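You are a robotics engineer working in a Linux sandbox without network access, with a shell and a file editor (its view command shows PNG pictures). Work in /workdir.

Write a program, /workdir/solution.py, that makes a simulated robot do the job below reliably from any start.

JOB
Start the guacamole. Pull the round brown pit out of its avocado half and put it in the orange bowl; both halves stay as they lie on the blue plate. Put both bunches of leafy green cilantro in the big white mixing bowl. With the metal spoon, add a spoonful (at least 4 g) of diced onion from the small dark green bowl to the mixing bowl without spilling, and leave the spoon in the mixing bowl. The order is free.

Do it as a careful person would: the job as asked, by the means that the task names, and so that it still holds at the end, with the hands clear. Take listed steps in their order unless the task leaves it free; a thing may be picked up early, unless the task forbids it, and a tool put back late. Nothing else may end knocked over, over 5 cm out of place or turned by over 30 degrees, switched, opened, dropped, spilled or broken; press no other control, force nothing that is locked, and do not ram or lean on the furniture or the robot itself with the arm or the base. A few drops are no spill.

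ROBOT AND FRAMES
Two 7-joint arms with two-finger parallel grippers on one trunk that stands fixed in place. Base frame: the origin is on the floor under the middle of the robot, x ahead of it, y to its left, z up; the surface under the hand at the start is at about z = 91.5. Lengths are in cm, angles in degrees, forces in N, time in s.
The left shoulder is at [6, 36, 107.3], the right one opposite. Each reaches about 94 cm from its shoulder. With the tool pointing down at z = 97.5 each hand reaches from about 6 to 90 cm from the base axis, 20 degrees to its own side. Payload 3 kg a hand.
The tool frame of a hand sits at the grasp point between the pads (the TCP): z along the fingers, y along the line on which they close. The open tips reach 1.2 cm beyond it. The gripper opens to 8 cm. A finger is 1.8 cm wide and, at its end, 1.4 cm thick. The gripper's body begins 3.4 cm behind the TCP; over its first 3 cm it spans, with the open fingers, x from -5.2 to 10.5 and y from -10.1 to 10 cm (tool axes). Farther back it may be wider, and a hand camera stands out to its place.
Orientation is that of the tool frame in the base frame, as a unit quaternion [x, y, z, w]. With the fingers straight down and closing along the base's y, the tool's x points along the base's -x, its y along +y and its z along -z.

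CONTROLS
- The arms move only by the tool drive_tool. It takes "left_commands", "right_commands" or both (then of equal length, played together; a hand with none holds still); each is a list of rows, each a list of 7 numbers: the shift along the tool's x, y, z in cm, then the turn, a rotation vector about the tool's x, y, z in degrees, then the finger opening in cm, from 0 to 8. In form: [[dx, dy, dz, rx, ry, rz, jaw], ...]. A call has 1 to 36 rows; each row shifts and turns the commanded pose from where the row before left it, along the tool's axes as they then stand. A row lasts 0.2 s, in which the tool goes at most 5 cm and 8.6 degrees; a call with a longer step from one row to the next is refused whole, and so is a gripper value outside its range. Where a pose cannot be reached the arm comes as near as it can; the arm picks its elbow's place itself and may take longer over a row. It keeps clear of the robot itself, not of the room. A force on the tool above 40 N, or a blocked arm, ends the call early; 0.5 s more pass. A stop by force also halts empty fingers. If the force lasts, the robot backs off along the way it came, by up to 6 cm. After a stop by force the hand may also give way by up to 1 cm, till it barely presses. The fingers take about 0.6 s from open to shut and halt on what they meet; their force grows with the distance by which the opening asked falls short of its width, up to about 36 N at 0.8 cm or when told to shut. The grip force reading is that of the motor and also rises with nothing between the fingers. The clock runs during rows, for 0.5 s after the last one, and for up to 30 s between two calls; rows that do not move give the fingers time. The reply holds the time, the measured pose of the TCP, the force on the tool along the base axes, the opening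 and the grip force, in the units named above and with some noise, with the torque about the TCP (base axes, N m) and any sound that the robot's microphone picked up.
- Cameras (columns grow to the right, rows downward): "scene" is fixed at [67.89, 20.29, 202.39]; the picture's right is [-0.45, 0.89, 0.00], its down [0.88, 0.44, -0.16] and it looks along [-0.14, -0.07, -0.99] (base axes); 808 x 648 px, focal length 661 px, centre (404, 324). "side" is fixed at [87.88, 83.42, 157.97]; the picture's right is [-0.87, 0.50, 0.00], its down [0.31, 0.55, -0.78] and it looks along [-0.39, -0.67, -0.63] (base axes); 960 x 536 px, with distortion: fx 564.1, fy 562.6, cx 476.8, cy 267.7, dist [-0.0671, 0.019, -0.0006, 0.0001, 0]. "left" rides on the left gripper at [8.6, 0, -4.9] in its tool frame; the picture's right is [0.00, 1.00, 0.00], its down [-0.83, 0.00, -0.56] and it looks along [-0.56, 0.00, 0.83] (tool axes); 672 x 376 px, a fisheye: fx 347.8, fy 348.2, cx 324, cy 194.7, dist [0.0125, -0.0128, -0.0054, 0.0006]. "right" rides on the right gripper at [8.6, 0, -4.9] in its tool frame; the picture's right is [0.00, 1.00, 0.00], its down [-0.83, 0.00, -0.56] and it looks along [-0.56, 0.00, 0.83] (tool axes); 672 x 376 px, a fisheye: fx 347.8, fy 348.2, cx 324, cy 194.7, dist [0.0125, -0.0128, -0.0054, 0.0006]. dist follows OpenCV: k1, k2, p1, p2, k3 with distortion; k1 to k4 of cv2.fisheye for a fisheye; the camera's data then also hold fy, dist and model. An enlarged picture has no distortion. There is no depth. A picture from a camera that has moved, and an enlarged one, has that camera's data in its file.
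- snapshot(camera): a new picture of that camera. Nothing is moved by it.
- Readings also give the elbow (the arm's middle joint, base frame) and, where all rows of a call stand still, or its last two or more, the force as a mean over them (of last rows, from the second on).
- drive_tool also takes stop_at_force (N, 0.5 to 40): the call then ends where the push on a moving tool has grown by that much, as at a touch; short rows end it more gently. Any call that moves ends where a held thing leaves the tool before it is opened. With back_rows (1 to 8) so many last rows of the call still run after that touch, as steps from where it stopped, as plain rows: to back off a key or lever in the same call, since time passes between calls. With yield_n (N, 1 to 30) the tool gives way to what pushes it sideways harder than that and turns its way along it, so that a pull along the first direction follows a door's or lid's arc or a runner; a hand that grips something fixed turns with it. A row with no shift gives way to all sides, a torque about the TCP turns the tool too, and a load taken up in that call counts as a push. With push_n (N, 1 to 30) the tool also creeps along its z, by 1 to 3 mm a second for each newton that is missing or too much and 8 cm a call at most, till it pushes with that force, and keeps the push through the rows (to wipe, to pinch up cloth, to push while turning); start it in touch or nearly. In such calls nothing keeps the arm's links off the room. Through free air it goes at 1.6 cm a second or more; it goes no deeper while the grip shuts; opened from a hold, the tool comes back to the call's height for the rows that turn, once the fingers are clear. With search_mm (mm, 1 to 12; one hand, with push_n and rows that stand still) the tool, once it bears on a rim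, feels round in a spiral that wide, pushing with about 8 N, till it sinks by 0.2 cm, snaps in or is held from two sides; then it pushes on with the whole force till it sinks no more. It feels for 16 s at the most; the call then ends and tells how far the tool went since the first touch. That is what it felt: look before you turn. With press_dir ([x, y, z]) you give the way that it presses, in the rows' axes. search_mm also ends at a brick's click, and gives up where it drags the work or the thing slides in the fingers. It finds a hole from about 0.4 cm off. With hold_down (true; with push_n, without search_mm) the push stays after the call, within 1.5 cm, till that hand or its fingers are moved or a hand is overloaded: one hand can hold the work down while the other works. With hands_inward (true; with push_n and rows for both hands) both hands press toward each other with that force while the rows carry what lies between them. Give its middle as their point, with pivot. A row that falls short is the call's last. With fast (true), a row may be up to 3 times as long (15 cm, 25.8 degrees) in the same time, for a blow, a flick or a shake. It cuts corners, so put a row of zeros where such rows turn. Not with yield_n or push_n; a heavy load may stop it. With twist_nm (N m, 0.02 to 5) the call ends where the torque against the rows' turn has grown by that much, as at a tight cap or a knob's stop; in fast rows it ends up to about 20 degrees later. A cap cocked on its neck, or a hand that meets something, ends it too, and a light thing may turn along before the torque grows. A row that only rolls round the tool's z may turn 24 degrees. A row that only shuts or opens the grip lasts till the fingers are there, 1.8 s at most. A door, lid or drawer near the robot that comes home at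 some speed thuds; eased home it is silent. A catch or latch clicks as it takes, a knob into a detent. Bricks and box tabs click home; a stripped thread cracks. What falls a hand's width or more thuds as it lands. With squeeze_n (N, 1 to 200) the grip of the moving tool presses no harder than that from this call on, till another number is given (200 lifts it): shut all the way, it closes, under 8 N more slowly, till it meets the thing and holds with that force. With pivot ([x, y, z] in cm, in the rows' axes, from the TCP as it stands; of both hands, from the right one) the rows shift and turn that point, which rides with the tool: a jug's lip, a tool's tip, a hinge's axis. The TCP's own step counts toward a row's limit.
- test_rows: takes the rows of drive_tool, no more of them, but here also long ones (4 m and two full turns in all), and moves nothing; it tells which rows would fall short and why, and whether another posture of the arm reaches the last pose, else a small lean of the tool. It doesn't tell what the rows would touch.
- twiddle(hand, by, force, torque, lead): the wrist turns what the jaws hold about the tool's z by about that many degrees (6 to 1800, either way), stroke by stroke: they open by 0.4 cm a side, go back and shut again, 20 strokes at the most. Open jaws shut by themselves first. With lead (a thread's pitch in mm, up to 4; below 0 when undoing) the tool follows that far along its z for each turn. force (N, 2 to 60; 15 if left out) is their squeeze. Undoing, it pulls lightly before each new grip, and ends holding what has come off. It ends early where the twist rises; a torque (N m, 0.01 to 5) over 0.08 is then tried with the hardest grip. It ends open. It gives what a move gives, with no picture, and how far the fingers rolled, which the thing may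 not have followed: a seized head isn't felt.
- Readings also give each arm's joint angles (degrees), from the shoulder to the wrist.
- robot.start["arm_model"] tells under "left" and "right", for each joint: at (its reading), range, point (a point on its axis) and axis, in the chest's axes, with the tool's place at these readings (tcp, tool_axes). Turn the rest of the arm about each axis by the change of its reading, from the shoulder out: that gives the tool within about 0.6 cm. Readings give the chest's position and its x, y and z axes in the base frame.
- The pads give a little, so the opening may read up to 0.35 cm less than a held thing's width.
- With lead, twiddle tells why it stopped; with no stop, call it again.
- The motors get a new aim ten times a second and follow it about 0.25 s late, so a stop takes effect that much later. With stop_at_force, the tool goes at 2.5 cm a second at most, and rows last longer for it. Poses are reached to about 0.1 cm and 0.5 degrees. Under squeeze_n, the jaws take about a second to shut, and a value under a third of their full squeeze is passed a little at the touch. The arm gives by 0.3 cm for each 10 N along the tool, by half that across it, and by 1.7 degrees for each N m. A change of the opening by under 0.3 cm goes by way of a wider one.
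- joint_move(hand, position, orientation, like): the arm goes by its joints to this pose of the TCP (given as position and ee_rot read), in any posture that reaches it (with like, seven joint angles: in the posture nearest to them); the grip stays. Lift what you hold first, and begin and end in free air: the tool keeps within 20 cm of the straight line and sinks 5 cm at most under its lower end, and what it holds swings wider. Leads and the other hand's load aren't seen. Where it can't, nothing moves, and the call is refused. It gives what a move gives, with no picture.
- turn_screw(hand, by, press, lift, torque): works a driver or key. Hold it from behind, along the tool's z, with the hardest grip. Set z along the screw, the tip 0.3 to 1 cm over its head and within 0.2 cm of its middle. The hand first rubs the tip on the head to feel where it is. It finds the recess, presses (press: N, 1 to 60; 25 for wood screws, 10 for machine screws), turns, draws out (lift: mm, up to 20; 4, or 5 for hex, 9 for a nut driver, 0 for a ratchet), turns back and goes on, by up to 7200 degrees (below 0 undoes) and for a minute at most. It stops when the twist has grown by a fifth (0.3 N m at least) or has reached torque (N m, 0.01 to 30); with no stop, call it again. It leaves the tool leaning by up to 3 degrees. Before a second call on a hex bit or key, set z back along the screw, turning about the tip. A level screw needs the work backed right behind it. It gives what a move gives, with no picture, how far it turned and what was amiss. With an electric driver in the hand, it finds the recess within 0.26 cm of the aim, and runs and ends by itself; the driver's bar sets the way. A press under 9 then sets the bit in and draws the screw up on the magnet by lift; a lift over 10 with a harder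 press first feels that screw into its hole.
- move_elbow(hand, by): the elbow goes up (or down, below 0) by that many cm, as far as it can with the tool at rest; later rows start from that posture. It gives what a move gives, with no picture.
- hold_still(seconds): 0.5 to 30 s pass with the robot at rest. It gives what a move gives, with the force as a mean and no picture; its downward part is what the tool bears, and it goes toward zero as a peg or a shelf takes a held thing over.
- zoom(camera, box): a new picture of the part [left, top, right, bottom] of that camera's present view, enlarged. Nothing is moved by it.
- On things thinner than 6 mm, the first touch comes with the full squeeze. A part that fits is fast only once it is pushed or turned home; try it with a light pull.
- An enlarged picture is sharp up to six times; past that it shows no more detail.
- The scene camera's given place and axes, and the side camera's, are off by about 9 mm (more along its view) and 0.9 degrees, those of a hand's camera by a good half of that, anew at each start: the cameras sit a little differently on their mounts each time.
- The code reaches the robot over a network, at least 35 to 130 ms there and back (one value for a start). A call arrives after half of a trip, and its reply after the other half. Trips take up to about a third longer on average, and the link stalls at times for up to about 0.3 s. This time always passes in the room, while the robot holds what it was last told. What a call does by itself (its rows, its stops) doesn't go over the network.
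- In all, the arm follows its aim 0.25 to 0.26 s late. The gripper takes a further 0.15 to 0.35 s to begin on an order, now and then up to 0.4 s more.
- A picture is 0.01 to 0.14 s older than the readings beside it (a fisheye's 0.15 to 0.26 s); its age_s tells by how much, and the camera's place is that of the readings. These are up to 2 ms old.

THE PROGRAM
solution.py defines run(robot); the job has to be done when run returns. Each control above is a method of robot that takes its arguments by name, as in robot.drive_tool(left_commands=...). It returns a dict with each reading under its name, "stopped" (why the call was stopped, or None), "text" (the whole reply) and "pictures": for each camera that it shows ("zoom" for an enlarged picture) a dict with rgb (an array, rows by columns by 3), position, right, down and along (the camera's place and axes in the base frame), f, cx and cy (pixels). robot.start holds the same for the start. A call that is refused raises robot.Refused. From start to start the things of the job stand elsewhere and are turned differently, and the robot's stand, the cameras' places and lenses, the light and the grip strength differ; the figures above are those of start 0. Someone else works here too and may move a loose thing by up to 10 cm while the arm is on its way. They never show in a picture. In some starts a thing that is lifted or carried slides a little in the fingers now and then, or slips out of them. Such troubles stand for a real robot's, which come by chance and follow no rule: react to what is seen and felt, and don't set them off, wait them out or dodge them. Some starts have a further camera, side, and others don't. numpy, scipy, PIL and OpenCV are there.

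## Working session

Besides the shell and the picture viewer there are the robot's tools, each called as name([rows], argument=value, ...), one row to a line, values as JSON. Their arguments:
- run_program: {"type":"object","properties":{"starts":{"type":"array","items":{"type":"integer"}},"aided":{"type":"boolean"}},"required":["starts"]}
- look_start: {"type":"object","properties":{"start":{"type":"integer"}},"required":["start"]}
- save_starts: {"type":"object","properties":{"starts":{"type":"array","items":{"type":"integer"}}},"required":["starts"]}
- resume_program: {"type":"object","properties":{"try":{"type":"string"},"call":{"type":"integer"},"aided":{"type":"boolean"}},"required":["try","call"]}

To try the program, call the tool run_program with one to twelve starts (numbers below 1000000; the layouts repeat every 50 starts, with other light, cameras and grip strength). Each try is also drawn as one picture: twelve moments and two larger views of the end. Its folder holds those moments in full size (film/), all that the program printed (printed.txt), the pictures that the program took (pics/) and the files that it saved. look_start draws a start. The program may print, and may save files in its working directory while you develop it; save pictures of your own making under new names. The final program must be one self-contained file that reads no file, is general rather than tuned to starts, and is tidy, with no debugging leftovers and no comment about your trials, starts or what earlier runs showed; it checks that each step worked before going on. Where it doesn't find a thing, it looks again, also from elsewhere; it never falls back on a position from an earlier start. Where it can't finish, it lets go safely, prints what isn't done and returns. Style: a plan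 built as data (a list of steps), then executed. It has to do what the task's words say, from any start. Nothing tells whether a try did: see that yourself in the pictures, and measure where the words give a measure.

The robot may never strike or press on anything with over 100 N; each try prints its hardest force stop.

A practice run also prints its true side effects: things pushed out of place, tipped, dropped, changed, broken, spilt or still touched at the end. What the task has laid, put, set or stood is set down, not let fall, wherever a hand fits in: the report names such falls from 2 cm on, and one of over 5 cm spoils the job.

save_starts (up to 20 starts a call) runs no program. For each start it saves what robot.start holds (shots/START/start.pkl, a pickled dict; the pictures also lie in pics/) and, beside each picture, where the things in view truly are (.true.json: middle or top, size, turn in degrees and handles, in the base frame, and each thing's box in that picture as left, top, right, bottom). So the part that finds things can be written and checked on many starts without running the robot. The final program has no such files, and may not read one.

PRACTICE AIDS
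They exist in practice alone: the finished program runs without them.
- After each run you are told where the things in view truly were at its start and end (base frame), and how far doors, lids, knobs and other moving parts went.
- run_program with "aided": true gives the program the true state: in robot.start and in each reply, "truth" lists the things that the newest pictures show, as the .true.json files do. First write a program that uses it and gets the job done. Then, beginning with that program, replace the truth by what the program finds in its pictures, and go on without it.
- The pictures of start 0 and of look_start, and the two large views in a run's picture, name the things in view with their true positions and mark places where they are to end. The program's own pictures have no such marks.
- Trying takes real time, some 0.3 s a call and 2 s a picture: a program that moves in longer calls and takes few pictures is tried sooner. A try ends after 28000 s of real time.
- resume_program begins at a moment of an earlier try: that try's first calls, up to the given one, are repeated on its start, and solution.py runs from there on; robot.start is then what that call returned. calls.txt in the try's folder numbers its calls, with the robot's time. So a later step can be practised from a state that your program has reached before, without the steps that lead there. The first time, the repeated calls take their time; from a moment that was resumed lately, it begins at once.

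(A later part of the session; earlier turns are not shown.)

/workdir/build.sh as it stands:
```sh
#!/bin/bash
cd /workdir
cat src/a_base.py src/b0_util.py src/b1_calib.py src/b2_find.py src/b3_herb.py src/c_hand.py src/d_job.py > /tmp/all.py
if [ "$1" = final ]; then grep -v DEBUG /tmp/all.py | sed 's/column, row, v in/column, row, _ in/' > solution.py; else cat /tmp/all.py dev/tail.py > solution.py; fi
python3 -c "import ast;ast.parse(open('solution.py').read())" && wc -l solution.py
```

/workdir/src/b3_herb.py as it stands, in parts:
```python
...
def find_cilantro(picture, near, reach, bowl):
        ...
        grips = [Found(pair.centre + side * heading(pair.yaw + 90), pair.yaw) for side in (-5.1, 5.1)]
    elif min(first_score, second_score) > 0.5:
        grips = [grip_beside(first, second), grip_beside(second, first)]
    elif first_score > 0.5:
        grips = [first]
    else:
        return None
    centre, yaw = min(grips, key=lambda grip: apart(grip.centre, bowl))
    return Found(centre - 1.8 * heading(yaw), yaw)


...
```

```bash
cd /workdir; cat src/c_hand.py
```

```text
# ---------------------------------------------------------------- hands

# What a hand carries: the least width at which the fingers still hold it, how high it travels,
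# how many cm a row, and how far it sticks out ahead.
Load = namedtuple("Load", "name least lane pace length", defaults=[0.0])
EMPTY = Load(None, np.inf, COUNTER + 18, 4.0)
PIT = Load("pit", 1.6, COUNTER + 13, 2.5)
LEVEL_SPOON = Load("spoon", 0.12, COUNTER + 9.5, 2.5)
BARE_SPOON = Load("spoon", 0.12, COUNTER + 14, 2.5, 12.5)
FULL_SPOON = Load("spoon", 0.12, COUNTER + 11, 1.2, 12.5)
BUNCH = Load("cilantro", 2.5, COUNTER + 18, 2.5)


class Hand:
    """One arm with its gripper and camera. Poses are (position, yaw, tilt), see tool_axes."""

    def __init__(self, robot, side):
        self.robot, self.side = robot, side
        self.sign = 1 if side == "left" else -1
        self.shoulder = (np.array(robot.start["chest position"], float)
                         + robot.start["arm_model"][side]["point"][0])
        self.reply = robot.start
        self.position, self.axes = self.measured()
        self.jaw = 8.0
        self.load, self.source = EMPTY, None
        self.mount, self.picture = None, None

    def reading(self, name):
        return self.reply[f"{self.side}_{name}"]

    def measured(self):
        return (np.array(self.reading("position"), float),
                Rotation.from_quat(self.reading("ee_rot")).as_matrix())

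    @property
    def width(self):
        return self.reading("gripper_width")

    @property
    def tilt(self):
        return np.degrees(np.arcsin(self.axes[2, 0]))

    @property
    def yaw(self):
        """The present yaw, counted through whole turns of the wrist."""
        rough = self.outward(self.position) + self.sign * (self.reading("joint angles")[6] + 180)
        return rough + wrap(bearing(self.axes[:, 1]) + 90 - rough)

    @property
    def lane(self):
        """The height at which the hand and its load pass over everything on the counter."""
        return self.load.lane + self.load.length * np.sin(np.radians(max(SPOON_TILT - self.tilt, 0)))

    def outward(self, point):
        return bearing(point - self.shoulder)

    def wound(self, point, yaw, tilt):
        """The nearest yaw within the wrist's range at that point, counted through whole turns."""
        low, high = -22 + 0.45 * max(tilt, 0), 292 + 0.9 * max(tilt, 0)
        split = (low + high) / 2 - 180
        turn = (self.sign * (yaw - self.outward(point)) - split) % 360 + split
        return self.outward(point) + self.sign * np.clip(turn, low, high)

    def can_turn_to(self, point, yaw):
        """Whether the wrist can take that yaw at the point, at any tilt."""
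        return (self.sign * (yaw - self.outward(point)) + 3) % 360 < 290

    def reaches(self, position, yaw, tilt):
        way = position - self.shoulder
        along = way @ tool_axes(yaw, tilt)[:, 2]
        return np.hypot(along - WRIST, np.sqrt(way @ way - along ** 2) - 8.8) < ARM_REACH

    def within_reach(self, position, yaw, tilt):
        """The position, drawn toward the shoulder as far as that pose needs."""
        nearer = [position - heading(self.outward(position)) * cm for cm in np.arange(0, 30, 0.5)]
        return next((p for p in nearer if self.reaches(p, yaw, tilt)), position)

    def least_tilt(self, position, yaw):
        return next((tilt for tilt in range(50) if self.reaches(position, yaw, tilt)), 50)

    def short_steps(self, path):
        """The path, with every step cut to what a row can do."""
        steps, (position, frame) = [], (self.position, self.axes)
        for goal, goal_frame in path:
            turn = Rotation.from_matrix(frame.T @ goal_frame).as_rotvec()
            parts = 1 + int(max(np.linalg.norm(goal - position) / 4.9,
                                np.degrees(np.linalg.norm(turn)) / 8.5))
            steps += [(position + (goal - position) * f, frame @ Rotation.from_rotvec(turn * f).as_matrix())
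                      for f in np.arange(1, parts + 1) / parts]
            position, frame = goal, goal_frame
        return steps

    def rows(self, path):
        rows, position, frame = [], self.position, self.axes
        for goal, goal_frame in path:
            turn = Rotation.from_matrix(frame.T @ goal_frame).as_rotvec(degrees=True)
            rows.append([float(v) for v in (*(frame.T @ (goal - position)), *turn, self.jaw)])
            position, frame = goal, goal_frame
        return rows

    def follow(self, path, **options):
        """Drives through (position, axes) poses. Returns True if a touch asked for ended it."""
        path = self.short_steps(path)
        for first in range(0, len(path), 36):
            part = path[first:first + 36]
            self.reply = self.robot.drive_tool(**{f"{self.side}_commands": self.rows(part)},
                                               **options)
            self.position, self.axes = part[-1]
            stopped = self.reply["stopped"]
            short = any("out of reach" in key for key in self.reply)
            if stopped or short:
                self.position, self.axes = self.measured()
            if stopped and "as much as was asked" in stopped:
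                return True
            if stopped:
                raise Failed(f"the {self.side} hand {stopped}")
            if short and np.linalg.norm(self.position - part[-1][0]) > 1:
                raise Failed(f"the {self.side} hand can't reach {np.round(part[-1][0])}")
        return False

    def line(self, goal, yaw, tilt, pace):
        start, first_yaw, first_tilt = self.position, self.yaw, self.tilt
        turn = np.hypot(yaw - first_yaw, tilt - first_tilt)
        rows = max(np.linalg.norm(goal - start) / pace, turn / min(7.5, 3 * pace))
        return [(start + (goal - start) * f,
                 tool_axes(first_yaw + (yaw - first_yaw) * f, first_tilt + (tilt - first_tilt) * f))
                for f in ramp(rows)]

    def move(self, goal, yaw=None, tilt=None, pace=None, **options):
        """A straight move. Returns True if a touch asked for ended it."""
        tilt = self.tilt if tilt is None else tilt
        yaw = self.yaw if yaw is None else self.wound(goal, yaw, tilt)
        return self.follow(self.line(goal, yaw, tilt, pace or self.load.pace), **options)

    def rise(self, z):
        if z > self.position[2] + 0.5:
            self.move(self.within_reach(at_height(self.position, z), self.yaw, self.tilt))

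    def raise_elbow(self):
        """Swings the elbow back up where the moves have let it drift aside."""
        line = self.position - WRIST * self.axes[:, 2] - self.shoulder
        out, top = [way - line * (way @ line) / (line @ line)
                    for way in (self.reading("elbow") - self.shoulder, up(1))]
        highest = np.linalg.norm(out) * np.linalg.norm(top)
        if out[2] < 0.8 * highest - 1:
            with suppress(self.robot.Refused):
                self.reply = self.robot.move_elbow(hand=self.side, by=float(0.97 * highest - out[2]))

    def travel(self, goal, yaw, tilt):
        """A move that passes over everything on the counter."""
        yaw, above = self.wound(goal, yaw, tilt), goal
        if apart(goal, self.position) > 3 or abs(yaw - self.yaw) > 15:
            self.rise(self.lane)
            self.raise_elbow()
            above = self.within_reach(at_height(goal, max(goal[2], self.load.lane)), yaw, tilt)
        path = self.line(above, yaw, tilt, self.load.pace)
        path += [(above + (goal - above) * f, path[-1][1])
                 for f in ramp(np.linalg.norm(goal - above) / self.load.pace)]
        self.follow(path + path[-1:])

    def settle(self):
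        """Takes out what is left between the commanded and the measured pose."""
        goal = self.position, self.axes
        self.position, self.axes = self.measured()
        self.follow([goal, goal])

    def lower(self, z, force, pace=0.4):
        """Goes straight down to z or until it touches. Returns True at a touch."""
        return self.move(at_height(self.position, z), pace=pace, stop_at_force=force)

    def wait(self):
        self.reply = self.robot.hold_still(seconds=1.5)

    def open(self, jaw=8.0):
        self.jaw, self.load = min(jaw, 8.0), EMPTY
        self.follow([(self.position, self.axes)])

    def grip(self, load, narrowest, widest, force=200):
        """Shuts the fingers and checks by their width that they hold the load."""
        was, self.jaw = self.jaw, 0.0
        for _ in range(4):
            before = self.width
            with suppress(Failed):
                self.follow([(self.position, self.axes)], squeeze_n=force)
                if abs(self.width - before) < 0.1:
                    break
        if not narrowest < self.width < widest:
            width = self.width
            self.open(was)
            raise Failed(f"the fingers shut to {width:.1f} cm on the {load.name}")
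        self.load, self.source = load, (self.position, self.yaw, self.tilt, self.width)

    def holds(self):
        return self.width > self.load.least

    def check_hold(self):
        if not self.holds():
            raise Failed(f"the {self.load.name} is no longer in the fingers")

    def put_back(self):
        """Sets what it holds down where it was taken."""
        position, yaw, tilt, width = self.source
        self.travel(position + up(6), yaw, tilt)
        self.lower(position[2], 3)
        self.open(width + 1.0)

    def park(self):
        spot = self.shoulder + [29, 12 * self.sign, 19]
        if np.linalg.norm(spot - self.position) > 1:
            self.travel(spot, 180, 0)

    def view_pose(self, target, yaw, tilt, distance):
        """The pose from which the camera looks at the target from that distance."""
        sight = tool_axes(yaw, tilt - CAMERA_TILT)[:, 2]
        position = target - sight * distance - tool_axes(yaw, tilt) @ CAMERA_AT
        return self.within_reach(position, yaw, tilt), yaw, tilt

    def aim(self, *view):
        self.travel(*self.view_pose(*view))

    def corrected(self, data):
        picture = Picture(data)
        if self.mount is not None:
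            frame = self.measured()[1]
            picture.position += frame @ self.mount[:3]
            picture.axes = Rotation.from_rotvec(frame @ self.mount[3:]).as_matrix() @ picture.axes
        return picture

    def look(self):
        self.picture = self.corrected(self.robot.snapshot(camera=self.side)["pictures"][self.side])
        return self.picture

    def look_closely(self, point, reach):
        """An enlarged picture of what lies within reach cm of the point."""
        wide = self.picture
        half = min(180, wide.focal[0] * reach / np.linalg.norm(point - wide.position))
        middle = np.clip(wide.project(point), half, np.array(wide.rgb.shape[1::-1]) - half)
        box = [int(v) for v in (*(middle - half), *(middle + half))]
        return self.corrected(self.robot.zoom(camera=self.side, box=box)["pictures"]["zoom"])
```

```bash
cd /workdir; cat src/d_job.py
```

```text
# ---------------------------------------------------------------- the job

# Paths of the spoon's tip as (cm ahead of the bowl's middle, cm over the counter, dip).
OVER_BOWL = (2.0, 14.0, 0)
PAST_BOWL = (7.5, 14.0, 0)
DIVE = [OVER_BOWL, (-1.0, 10.0, 40), (-2.0, 5.5, 60)]
SCOOP = [DIVE[-1], (-1.4, 2.4, 58), (-0.1, 1.55, 47), (1.4, 1.7, 35), (2.4, 2.6, 23),
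         (2.5, 4.0, 12), (2.3, 5.9, -3)]
SHAKE = [(-3, 8), (-3, 15), (-3, 8), (-3, 0), (-3, -8), (-3, -15), (-3, -8), (-3, 0),
         (4, 0), (11, 0), (4, 0), (-3, 0)]
CARRY = (2.4, 12.3, -3)
POUR = [CARRY, (2.0, 8.0, 18), (1.2, 5.0, 31), (0.3, 3.2, 42), (-0.7, 3.0, 55), (-1.5, 3.5, 64)]
WITHDRAW = [POUR[-1], (0.0, 10.0, 40), OVER_BOWL]
LAY = [OVER_BOWL, (3.5, 7.0, 22), (4.6, 3.0, 30), (5.0, 1.3, 32)]


class Job:
    """What is known about the counter, and the actions and checks of the plan."""

    def __init__(self, robot):
        self.robot = robot
        self.hands = [Hand(robot, "left"), Hand(robot, "right")]
        self.hand = self.hands[0]
        self.places, self.known = {}, set()
        self.course = None
        self.seat = Seat()
        self.onion = 0.0
        self.finders = {
            "mixing bowl": (find_mixing_bowl, None, 80),
            "onion bowl": (find_onion_bowl, "mixing bowl", 40),
            "orange bowl": (find_orange_bowl, "mixing bowl", 60),
            "plate": (find_plate, "mixing bowl", 40),
            "pit": (find_pit, "plate", 30),
            "spoon": (find_spoon, "onion bowl", 32),
            "cilantro": (lambda *view: find_cilantro(*view, self.at("mixing bowl")),
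                         "mixing bowl", 62),
        }

    # ------------------------------------------------------------ looking

    def at(self, name):
        return self.places[name].centre

    def nearest(self, name):
        return min(self.hands, key=lambda hand: apart(hand.shoulder, self.at(name)))

    def scene(self):
        return Picture(self.robot.snapshot(camera="scene")["pictures"]["scene"])

    def wide_views(self):
        """Pictures of the whole counter: from the fixed camera, then from the hands."""
        for hand in self.hands:
            hand.park()
        yield self.scene()
        for hand in self.hands:
            for turn, out in product((-30, 10, 50), (48, 30)):
                way = hand.sign * turn
                hand.travel(hand.shoulder + out * heading(way) + up(20), way + 180, 10)
                yield hand.look()
            hand.park()
            yield self.scene()

    def survey(self, *needed, wanted=()):
        """Finds roughly those of the things whose place isn't known, each beside another."""
        views = self.wide_views()
        while not self.known.issuperset(needed):
            picture = next(views, None)
            if picture is None:
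                raise Failed(f"no camera shows the {' or the '.join(set(needed) - self.known)}")
            for name, (_, beside, reach) in self.finders.items():
                if name in {*needed, *wanted} - self.known and beside in (None, *self.places):
                    self.spot(name, picture, self.at(beside) if beside else AHEAD, reach)

    def spot(self, name, picture, near, reach):
        found = self.finders[name][0](picture, near, reach)
        DEBUG_NOTE(self, name, found)
        if found:
            self.places[name] = found
            self.known.add(name)
        return found

    def sight(self, name):
        """Finds a thing again, from farther off if need be. True if the hand's camera showed it."""
        hand = self.hand
        for lift in (0, 8, 8):
            hand.rise(hand.position[2] + lift)
            if self.spot(name, hand.look(), self.at(name), 13):
                return True
        if not self.spot(name, self.scene(), self.at(name), 25):
            self.known.discard(name)
            raise Failed(f"the {name} isn't where it was")
        return False

    def approach(self, name, pose_for, slack):
        """Goes to the pose that suits a thing until a look from there shows it as expected."""
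        self.survey(name)
        for _ in range(5):
            expected = self.places[name]
            self.hand.travel(*pose_for(expected))
            if self.sight(name):
                seen = self.places[name]
                if apart(seen.centre, expected.centre) < slack and abs(wrap(seen.yaw - expected.yaw)) < 12:
                    return seen
        raise Failed(f"the {name} can't be pinned down")

    def look_down_on(self, name, distance):
        """Finds a thing exactly from straight above, and leaves the camera there."""
        hand = self.hand
        self.approach(name, lambda thing: hand.view_pose(
            thing.centre, hand.outward(thing.centre) + 10 * hand.sign, CAMERA_TILT, distance), 4)
        return hand.picture

    def use(self, hand):
        """Gives the counter to this hand and, the first time, measures how its camera sits."""
        for other in self.hands:
            if other is not hand:
                other.park()
        self.hand = hand
        for shift in (0, 10):
            if hand.mount is None:
                spot = self.at("onion bowl") + shift * heading(
                    bearing(self.at("orange bowl") - self.at("onion bowl")))
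                across, views = heading(hand.outward(spot) + 90), []
                for turn, tilt, aside, distance in ((180, 0, -6, 30), (180, 0, 6, 30),
                                                    (100, 17, 0, 25), (20, 34, 0, 28)):
                    hand.aim(spot + aside * across, hand.outward(spot) + hand.sign * turn,
                             tilt, distance)
                    hand.settle()
                    views.append((hand.look(), hand.measured()[1]))
                hand.mount = camera_mount(views, spot)
                DEBUG_NOTE(self, "mount", hand.mount)
        if hand.mount is None:
            hand.mount = np.zeros(6)
        return hand

    def find_things(self):
        self.survey("mixing bowl", "onion bowl", "orange bowl", wanted=self.finders)

    def things_are_found(self):
        return all(name in self.places for name in ("mixing bowl", "onion bowl", "orange bowl"))

    # ------------------------------------------------------------ the pit

    def take_pit(self):
        self.survey("plate", "pit")
        hand = self.use(self.nearest("mixing bowl"))
        bowl = self.at("mixing bowl")
        hand.jaw = 4.2 if self.at("pit")[2] == PIT_SEATED else 5.5
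        pit = self.approach("pit", lambda pit: (pit.centre + up(9), bearing(pit.centre - bowl) + 8, 0),
                            0.8).centre
        seated = pit[2] == PIT_SEATED
        hand.move(pit + up(3.6))
        hand.settle()
        hand.lower(pit[2] + 0.3 * seated, 3, 0.3)
        if hand.position[2] > pit[2] + 1.5 or pit_in_line(hand.look(), pit) is None:
            raise Failed("the pit isn't between the fingers")
        if seated:
            hand.move(hand.position - up(0.15))
        hand.grip(PIT, 2.6, 3.9)
        self.known.discard("pit")
        before = flesh_round(hand.look(), pit)
        hand.move(hand.position + up(2), pace=0.5)
        hand.check_hold()
        after = flesh_round(hand.look(), pit + up(2))
        DEBUG_NOTE(self, "flesh", (np.sum(before & after), np.sum(before | after)))
        if seated and np.sum(before & after) > 0.7 * np.sum(before | after):
            hand.lower(hand.source[0][2], 3)
            hand.open(4.2)
            raise Failed("the avocado half came up with the pit")

    def put_pit(self):
        hand = self.hand
        yaw = hand.yaw
        bowl = self.approach("orange bowl", lambda bowl: (bowl.centre + up(13), yaw, 0), 3.5).centre
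        hand.check_hold()
        hand.move(bowl + up(6.5), pace=2)
        hand.lower(COUNTER + 2, 3)
        if hand.position[2] > COUNTER + 5:
            raise Failed("the pit touched something above the bowl's floor")
        hand.open(4.5)
        hand.rise(COUNTER + 13)

    def pit_is_in_bowl(self):
        picture = self.look_down_on("orange bowl", 27)
        pit = find_pit(picture, self.at("orange bowl"), 6)
        return bool(pit) and apart(pit.centre, self.at("orange bowl")) < 4.5

    # ------------------------------------------------------------ the spoon

    def room_for_grip(self, spoon, slide):
        """How far the leaning gripper's body would stay from the bowls round the spoon."""
        gaps = []
        for name, radius in (("onion bowl", 5.2), ("orange bowl", 8.5), ("mixing bowl", 14)):
            along, across, _ = (self.at(name) - spoon.centre) @ axes(spoon.yaw)
            outside = np.maximum(np.abs([along + slide + 6.9, across]) - [2.6, 10.2], 0)
            gaps.append(np.hypot(*outside) - radius)
        return min(gaps)

    def hover_over_spoon(self):
        self.hand.jaw = 3.0
        return self.approach("spoon", lambda spoon: (
            spoon.centre + axes(spoon.yaw) @ SPOON_GRIP + up(12), spoon.yaw, SPOON_TILT), 1.0)

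    def lower_onto_spoon(self, point, yaw, tilt):
        hand = self.hand
        hand.travel(point + up(5.5), yaw, tilt)
        hand.settle()
        hand.lower(point[2], 4, 0.5)
        if hand.position[2] > point[2] + 0.5:
            raise Failed("the hand touched something on its way down to the spoon")

    def turn_spoon_round(self, spoon):
        """Turns the spoon end for end with upright fingers, whose body passes over the bowls."""
        hand = self.hand
        neck, height = 0.8 * heading(spoon.yaw), up(2.2)
        first, last = next(
            (yaw, yaw + turn) for yaw, turn in product((spoon.yaw, spoon.yaw + 180), (180, -180))
            if abs(hand.wound(spoon.centre, yaw + turn, 0) - hand.wound(spoon.centre, yaw, 0) - turn) < 50)
        hand.travel(spoon.centre + neck + up(13), first, 0)
        self.lower_onto_spoon(spoon.centre + neck + height, first, 0)
        hand.grip(LEVEL_SPOON, 0.25, 1.5)
        hand.travel(spoon.centre - neck + height + up(3), last, 0)
        hand.check_hold()
        hand.lower(COUNTER + 1.8, 3, 0.3)
        hand.open(3.0)
        self.places["spoon"] = Found(spoon.centre, spoon.yaw + 180)

    def take_spoon(self):
        self.survey("spoon")
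        hand = self.use(self.nearest("mixing bowl"))
        self.look_down_on("onion bowl", 28)
        spoon = self.hover_over_spoon()
        DEBUG_NOTE(self, "room", [self.room_for_grip(spoon, s) for s in (0, 1.5)] + [self.room_for_grip(Found(spoon.centre, spoon.yaw + 180), s) for s in (0, 1.5)])
        if self.room_for_grip(spoon, 1.5) < 0.3:
            self.turn_spoon_round(spoon)
            spoon = self.hover_over_spoon()
        slide = next((s for s in (0, 0.5, 1.0) if self.room_for_grip(spoon, s) > 0.4), 1.5)
        self.lower_onto_spoon(spoon.centre + axes(spoon.yaw) @ (SPOON_GRIP - [slide, 0, 0.05 * slide]),
                              spoon.yaw, SPOON_TILT)
        hand.grip(BARE_SPOON, 0.55, 1.4)
        self.choose_course()
        self.known.discard("spoon")
        self.seat = Seat(slide)
        self.measure_seat()
        if abs(self.seat.roll) > 6.5:
            self.grip_rolled_spoon()

    def grip_rolled_spoon(self):
        """Sets down a spoon that lay on its side a little, and takes it with the fingers rolled too."""
        hand, roll = self.hand, np.clip(self.seat.roll, -13, 13)
        hand.put_back()
        handle, yaw = hand.position - HANDLE_SEAT + up(0.03 * abs(roll)), hand.yaw
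        hand.follow([(handle + axes(yaw, 0, roll * f) @ HANDLE_SEAT,
                      axes(yaw, 0, roll * f) @ tool_axes(0, SPOON_TILT)) for f in ramp(3)])
        hand.grip(BARE_SPOON, 0.55, 1.4)
        hand.follow([(hand.position + up(3 * f), hand.axes) for f in ramp(3)])

    def choose_course(self):
        """The way that the spoon and the bunches point in the mixing bowl."""
        bowl, onion = self.at("mixing bowl"), self.at("onion bowl")
        hand = self.nearest("mixing bowl")
        other = self.nearest("cilantro") if "cilantro" in self.places else hand

        def cost(yaw):
            fine = (abs(wrap(yaw - bearing(bowl - onion))) <= 75,
                    apart(onion - 22 * heading(yaw), hand.shoulder) > 40,
                    hand.can_turn_to(onion, yaw), hand.can_turn_to(bowl, yaw),
                    other.can_turn_to(bowl, yaw))
            return abs(wrap(yaw - other.outward(bowl))) + 1000 * fine.count(False)

        self.course = min(range(-180, 180, 2), key=cost)

    def spoon_pose(self, bowl, ahead, height, dip, roll=0):
        """The hand's position and axes that bring the spoon's tip there."""
        level = axes(self.course, dip, roll)
        tip = bowl + heading(self.course) * ahead + up(height)
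        return (tip - level @ (SPOON_TIP - SPOON_GRIP + [self.seat.slide, 0, 0]),
                level @ tool_axes(0, SPOON_TILT + self.seat.sag))

    def spoon_stand(self, bowl, ahead, height, dip):
        """The same as a position, yaw and tilt."""
        position = self.spoon_pose(bowl, ahead, height, dip)[0]
        return position, self.course, SPOON_TILT + self.seat.sag - dip

    def sweep(self, bowl, path, rows, **options):
        """Leads the spoon's tip along a path. Returns True if a touch asked for ended it."""
        if np.linalg.norm(self.spoon_stand(bowl, *path[0])[0] - self.hand.position) > 0.3:
            self.hand.move(*self.spoon_stand(bowl, *path[0]))
        return self.hand.follow([self.spoon_pose(bowl, *point) for point in smooth_path(path, rows)],
                                **options)

    def hold_spoon_over(self, name, stand, aside=0.0):
        """Holds the spoon at a stand over a bowl, or beside it for a free view; gives the bowl's place."""
        def pose_for(bowl):
            poses = [self.spoon_stand(bowl.centre + side * heading(self.course + 90), *stand)
                     for side in (aside, -aside)]
            return min(poses, key=lambda pose: abs(apart(pose[0], self.hand.shoulder) - 50))

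        bowl = self.approach(name, pose_for, 3.5).centre
        self.hand.check_hold()
        return bowl

    def measure_seat(self):
        """Sees against the white of the mixing bowl how the spoon sits in the fingers."""
        bowl = self.hold_spoon_over("mixing bowl", OVER_BOWL)
        seat = spoon_seat(self.hand.picture, *self.hand.measured())
        DEBUG_NOTE(self, "grip", seat)
        if seat is None or not -2.5 < seat.slide < 3 or abs(seat.sag) > 25:
            self.hand.put_back()
            raise Failed("the spoon doesn't sit right in the fingers")
        self.seat = seat
        return bowl

    def scoop(self):
        """Takes a spoonful and shakes off, over the bowl, what lies loose. False if it is hindered."""
        hand = self.hand
        bowl = self.hold_spoon_over("onion bowl", PAST_BOWL, 7.5)
        if self.sweep(bowl, DIVE, 10, stop_at_force=6) or self.sweep(bowl, SCOOP, 28, stop_at_force=6):
            hand.move(*self.spoon_stand(bowl, -1.0, 7.0, 58), pace=0.8)
            return False
        hand.follow([self.spoon_pose(bowl, *SCOOP[-1][:2], dip, roll) for dip, roll in SHAKE])
        hand.load = FULL_SPOON
        hand.move(*self.spoon_stand(bowl, *CARRY))
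        return True

    def pour(self):
        hand = self.hand
        bowl = self.hold_spoon_over("mixing bowl", CARRY)
        position, yaw, tilt = self.spoon_stand(bowl, *POUR[-1])
        spot = bowl + np.clip(hand.within_reach(position, yaw, tilt) - position, -3.2, 3.2)
        if self.sweep(spot, POUR, 22, stop_at_force=6):
            hand.move(*self.spoon_stand(spot, -1.0, 6.0, 60), pace=0.8)
        hand.load = BARE_SPOON
        self.sweep(spot, WITHDRAW, 10)

    def measure_onion(self):
        bowl = self.hold_spoon_over("mixing bowl", PAST_BOWL, 8)
        self.onion = onion_area(self.hand.look_closely(bowl + up(1), 7.5), bowl)
        DEBUG_NOTE(self, "onion area", self.onion)

    def add_onion(self):
        hand = self.hand
        for _ in range(5):
            if self.onion >= ENOUGH_ONION:
                return
            self.measure_seat()
            if hand.width < hand.source[3] - 0.09 or abs(self.seat.sag) > 12 or abs(self.seat.roll) > 9:
                hand.put_back()
                raise Failed("the spoon isn't firm in the fingers")
            if self.scoop():
                self.pour()
                self.measure_onion()
        if self.onion < ENOUGH_ONION:
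            raise Failed("too little onion has reached the mixing bowl")

    def leave_spoon(self):
        hand = self.hand
        self.sweep(self.measure_seat(), LAY, 18, stop_at_force=3)
        if hand.position[2] > COUNTER + 11:
            raise Failed("the spoon touched something above the bowl's floor")
        hand.open(2.2)
        hand.move(hand.position + up(5), pace=1)

    def onion_and_spoon_are_in_bowl(self):
        if self.onion < ENOUGH_ONION:
            return False
        hand = self.hand
        bowl = self.approach("mixing bowl", lambda bowl: hand.view_pose(
            bowl.centre + up(3), self.course, 30, 24), 4).centre
        return spoon_leans_in(hand.picture, bowl, self.course)

    # ------------------------------------------------------------ the cilantro

    def straddle(self, bunch, tilt):
        """Brings the open fingers down on both sides of a bunch, a little aside if one lands on top."""
        hand = self.hand
        for aside in (0, 1.2, -1.2):
            hand.move(at_height(bunch.centre + aside * heading(bunch.yaw + 90), BUNCH_GRIP + 6.5),
                      bunch.yaw, tilt)
            for force in (3, 6):
                if hand.position[2] > BUNCH_GRIP + 0.8:
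                    hand.lower(BUNCH_GRIP, force)
            if hand.position[2] < BUNCH_GRIP + 1:
                with suppress(Failed):
                    if hand.lower(BUNCH_GRIP - BOARD, 3, 0.3):
                        hand.move(hand.position + up(0.3))
                return
            hand.rise(BUNCH_GRIP + 6.5)
        raise Failed("the fingers don't get down beside the cilantro")

    def take_bunch(self):
        self.survey("cilantro")
        hand = self.use(self.nearest("cilantro"))
        if self.course is None:
            self.choose_course()
        tilt = np.clip(hand.least_tilt(self.at("mixing bowl") + up(11), self.course) + 9, 25, 35)
        hand.jaw = 8.0
        bunch = self.approach("cilantro", lambda bunch: (at_height(bunch.centre, COUNTER + 20),
                                                         bunch.yaw, tilt), 1.5)
        above = hand.picture
        hand.move(at_height(bunch.centre, BUNCH_GRIP + 6.5), bunch.yaw, tilt)
        hand.settle()
        if not still_there(above, hand.look(),
                           at_height(bunch.centre + 4 * heading(bunch.yaw), BUNCH_GRIP + 2)):
            raise Failed("the cilantro is no longer under the hand")
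        DEBUG_NOTE(self, "still", DEBUG[-1])
        self.straddle(bunch, tilt)
        hand.grip(BUNCH, 4.0, 7.2, force=SQUEEZE)
        self.known.discard("cilantro")
        hand.move(at_height(hand.position, BUNCH.lane), pace=1.5)
        hand.check_hold()

    def ease_stems_off_rim(self):
        hand = self.hand
        hand.move(hand.position + up(0.4))
        hand.move(hand.position + 1.2 * heading(self.course), pace=0.3, stop_at_force=3)
        hand.lower(COUNTER + 8, 3, 0.4)

    def put_bunch(self, side):
        hand = self.hand
        offset = side * ASIDE * heading(self.course + 90) - 2.5 * heading(self.course)

        def pose_over(bowl):
            position = at_height(bowl.centre + offset, BUNCH.lane)
            return position, self.course, max(hand.least_tilt(position, self.course),
                                              hand.source[2] - 20)

        hand.travel(*pose_over(self.approach("mixing bowl", pose_over, 2)))
        hand.check_hold()
        hand.lower(COUNTER + 8, 3, 0.5)
        for _ in range(2):
            if hand.position[2] > COUNTER + 11.7:
                self.ease_stems_off_rim()
        hand.open(hand.width + 1.5)
        hand.move(hand.position - 6 * hand.axes[:, 2] + up(2), pace=1.2)

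    def bunches_are_in_bowl(self, count):
        hand = self.hand
        bowl = self.approach("mixing bowl", lambda bowl: hand.view_pose(
            bowl.centre + up(8), hand.outward(bowl.centre) + 5 * hand.sign, 45, 25), 4).centre
        DEBUG_NOTE(self, "leaf area", leaf_area(hand.picture, bowl))
        return leaf_area(hand.picture, bowl) > LEAF_COVER[count]

    # ------------------------------------------------------------ after trouble

    def free_hand(self):
        """Opens fingers that have lost their load and lifts the hand clear."""
        hand = self.hand
        self.known -= {"pit", "spoon", "cilantro"}
        hand.wait()
        if not hand.holds():
            hand.open(max(hand.jaw, hand.width + 1.5))
        hand.rise(hand.lane)

    def let_go(self):
        if self.hand.holds():
            self.hand.put_back()
        self.free_hand()


# ---------------------------------------------------------------- the plan

Step = namedtuple("Step", "goal take then check")
TRIES = 6


def make_plan(job):
    return [
        Step("finding the bowls", job.find_things, [], job.things_are_found),
        Step("the pit in the orange bowl", job.take_pit, [job.put_pit], job.pit_is_in_bowl),
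        Step("a spoonful of onion and the spoon in the mixing bowl", job.take_spoon,
             [job.add_onion, job.leave_spoon], job.onion_and_spoon_are_in_bowl),
        Step("the first bunch of cilantro in the mixing bowl", job.take_bunch,
             [partial(job.put_bunch, 1)], partial(job.bunches_are_in_bowl, 1)),
        Step("the second bunch of cilantro in the mixing bowl", job.take_bunch,
             [partial(job.put_bunch, -1)], partial(job.bunches_are_in_bowl, 2)),
    ]


def carry_out(job, step):
    """Tries a step until its check passes. Returns whether it did."""
    troubles = (Failed, job.robot.Refused)
    for _ in range(TRIES):
        try:
            if not job.hand.holds():
                step.take()
            for action in step.then:
                action()
        except troubles as trouble:
            print(f"Trouble with {step.goal}: {trouble}.")
            with suppress(*troubles):
                job.free_hand()
        with suppress(*troubles):
            if not job.hand.holds() and step.check():
                return True
    with suppress(*troubles):
        job.let_go()
    return False


def run(robot):
    job = Job(robot)
    plan = make_plan(job)
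    undone = []
    for step in plan:
        if step is not plan[0] and not job.things_are_found() or not carry_out(job, step):
            undone.append(step.goal)
    for hand in job.hands:
        with suppress(Failed, robot.Refused):
            hand.park()
    print(f"Not done: {'; '.join(undone)}." if undone else "Every step is done and checked.")
```

```bash
cd /workdir; sed -i 's/return Found(centre - 1.8 \* heading(yaw), yaw)/return Found(centre - 2.4 * heading(yaw), yaw)/' src/b3_herb.py src/b2_find.py; grep -n "2.4 \* heading" src/*.py; ./build.sh; cat dev/tail.py; cat dev/sum.py; cat dev/env.py; cat dev/pk.py
```

```text
src/b3_herb.py:86:    return Found(centre - 2.4 * heading(yaw), yaw)
1352 solution.py


# ---- development only: records pictures and notes
import pickle, sys as _sys
np.set_printoptions(precision=2, suppress=True, linewidth=200)
DEBUG = []
def _log(*a): print(*a, file=open('log.txt', 'a'))
class _Rec:
    def __init__(s, robot): s.r = robot; s.start = robot.start; s.Refused = robot.Refused; s.T = {}; s.n = 0; s.read = robot.start; s.job = None; s.calls = 0
    def __getattr__(s, k):
        f = getattr(s.r, k)
        def call(**kw):
            r = f(**kw); s.calls += 1
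            fr = _sys._getframe(1); names = []; hand = None
            while fr:
                me = fr.f_locals.get('self')
                if isinstance(me, Job): s.job = me
                if isinstance(me, Hand) and hand is None: hand = me
                if isinstance(me, (Job, Hand)): names.append(fr.f_code.co_name)
                fr = fr.f_back
            if 'left_position' in r: s.read = r
            T = r.get('truth') or []
            if isinstance(T, dict): T = T['things']
            if k in ('snapshot', 'zoom'):
                new = {}
                for t in T: new.setdefault(t['name'], []).append(t)
                s.T.update(new); s.n += 1; p = list(r['pictures'].values())[0]
                tag = '-'.join([n for n in names[::-1] if n not in ('look', 'sight', 'approach', 'wide_views', 'hold_spoon_over')][:2])
                pickle.dump({'pic': {**p, 'rgb': cv2.imencode('.png', p['rgb'])[1]}, 'cam': kw['camera'], 'T': dict(s.T), 'mount': hand.mount if hand else None,
                             'read': {a: b for a, b in s.read.items() if a.startswith(('left_', 'right_'))}}, open(f'v{s.n:02d}_{tag}.pk', 'wb'))
                _log(f'#{s.calls} v{s.n:02d}', tag)
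            elif hand:
                g = lambda n: r[f'{hand.side}_{n}']
                _log(f'#{s.calls}', r['time_s'], '<'.join(n for n in names if n != 'follow'), np.array(g('position')), 'w', g('gripper_width'), 'F', g('force'), np.round(g('joint angles')).astype(int), r['stopped'] or '', [(a, r[a]) for a in r if 'reach' in a or 'sound' in a or 'heard' in a] or '')
            return r
        return call
_NAMES = {'pit': 'avocado pit', 'onion bowl': 'onion prep bowl', 'orange bowl': 'serving bowl', 'cilantro': 'cilantro bunch'}
def DEBUG_NOTE(job, name, value):
    T = job.robot.T.get(_NAMES.get(name, name))
    extra = ''
    if T and isinstance(value, Found):
        t = min(T, key=lambda t: apart(t['centre'], value.centre)); extra = f"err {(value.centre - t['centre'])[:2]} yaw {t['yaw']}"
    _log('    NOTE', name, value, extra, DEBUG[-1:] ); DEBUG.clear()
_run = run
def run(robot):
    _run(_Rec(robot))
import sys,re,glob
# compact view of a run's log: python3 dev/sum.py RUN_DIR [regex] [width]
pat=sys.argv[2] if len(sys.argv)>2 else '.'; w=int(sys.argv[3]) if len(sys.argv)>3 else 170
for r in sorted(glob.glob('/workdir/runs/'+sys.argv[1])):
    print('==',r.split('/')[-1])
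    last=''
    for l in open(r+'/log.txt'):
        m=re.match(r'#(\d+) (v\d+)',l)
        if m: last=m.group(2); continue
        l=re.sub(r'np\.(float|int)\d+','',l); l=l.replace('Found(centre=array','').replace('array','').replace('    NOTE',' '+last)
        l=re.sub(r'stopped in row (\d+) \(\w+ hand\): the force on the tool changed.*',r'TOUCH',l)
        l=re.sub(r'(\d\.\d\d)\d+',r'\1',l); l=re.sub(r' +',' ',l); l=l.replace('[ ','[').replace('(','').replace(')','').rstrip()
        if re.search(pat,l): print(l[:w])
import sys,glob,pickle,time,json
sys.path.insert(0,'/workdir/dev')
from pk import *
DEBUG=[]
for f in ['/workdir/src/a_base.py']+sorted(glob.glob('/workdir/src/b*.py')): exec(compile(open(f).read(),f,'exec'))
np.set_printoptions(precision=2,suppress=True,linewidth=200)
RUNS=sorted(glob.glob('/workdir/runs/02[01]_start*'))
def frame_of(d): return Rotation.from_quat(d['read'][d['cam']+'_ee_rot']).as_matrix()
def mounts(run):
    f=run+'/mounts.pkl'
    try: return pickle.load(open(f,'rb'))
    except FileNotFoundError: pass
    M={}
    for side in('left','right'):
        fs=sorted(glob.glob(run+f'/v*_cal{side}?.pk'))
        if not fs: continue
        ds=[ldpk(x) for x in fs]; views=[(Picture(d['pic']),frame_of(d)) for d in ds]
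        p=views[0][0]; spot=p.position+p.axes[:,2]*28
        t=time.time(); M[side]=camera_mount(views,spot); print(run[-12:],side,M[side]*[1,1,1,57.3,57.3,57.3] if M[side] is not None else None,DEBUG[-1],round(time.time()-t,1))
    pickle.dump(M,open(f,'wb')); return M
def pic(f):
    d=ldpk(f); P=Picture(d['pic'])
    if d['cam'] in('left','right'):
        m=d.get('mount')
        if m is None and 'mount' not in d: m=mounts(f.rsplit('/',1)[0]).get(d['cam'])
        if m is not None:
            F=frame_of(d); P.position+=F@m[:3]; P.axes=Rotation.from_rotvec(F@m[3:]).as_matrix()@P.axes
    return P,d
def files(tag,runs=None): return [f for r in (runs or RUNS) for f in sorted(glob.glob(f'{r}/v*_{tag}.pk'))]
def nm(f): return f.split('runs/')[1].replace('_start',' s')[:-3]
import pickle,cv2,sys,glob,numpy as np
def ldpk(f):
    d=pickle.load(open(f,'rb')); d['pic']['rgb']=cv2.imdecode(d['pic']['rgb'],1); return d
def sheet(ims,cols,w,out='/tmp/m.png',names=None):
    ims=[cv2.resize(np.ascontiguousarray(i),(w,int(i.shape[0]*w/i.shape[1])),interpolation=cv2.INTER_AREA if i.shape[1]>w else cv2.INTER_CUBIC) for i in ims]
    if names:
        for i,n in zip(ims,names): cv2.putText(i,n,(3,13),0,.45,(255,0,255),1)
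    rows=[]
    for k in range(0,len(ims),cols):
        r=ims[k:k+cols]; h=max(i.shape[0] for i in r)
        r=[np.pad(i,((0,h-i.shape[0]),(0,0),(0,0))) for i in r]+[np.zeros((h,w,3),np.uint8)]*(cols-len(r))
        rows.append(np.hstack(r))
    cv2.imwrite(out,np.vstack(rows)[...,::-1])
if __name__=='__main__':
    fs=sys.argv[3:]; sheet([ldpk(f)['pic']['rgb'] for f in fs],int(sys.argv[1]),int(sys.argv[2]),names=[f.replace('runs/','').replace('_start',' s')[:-3] for f in fs])
```

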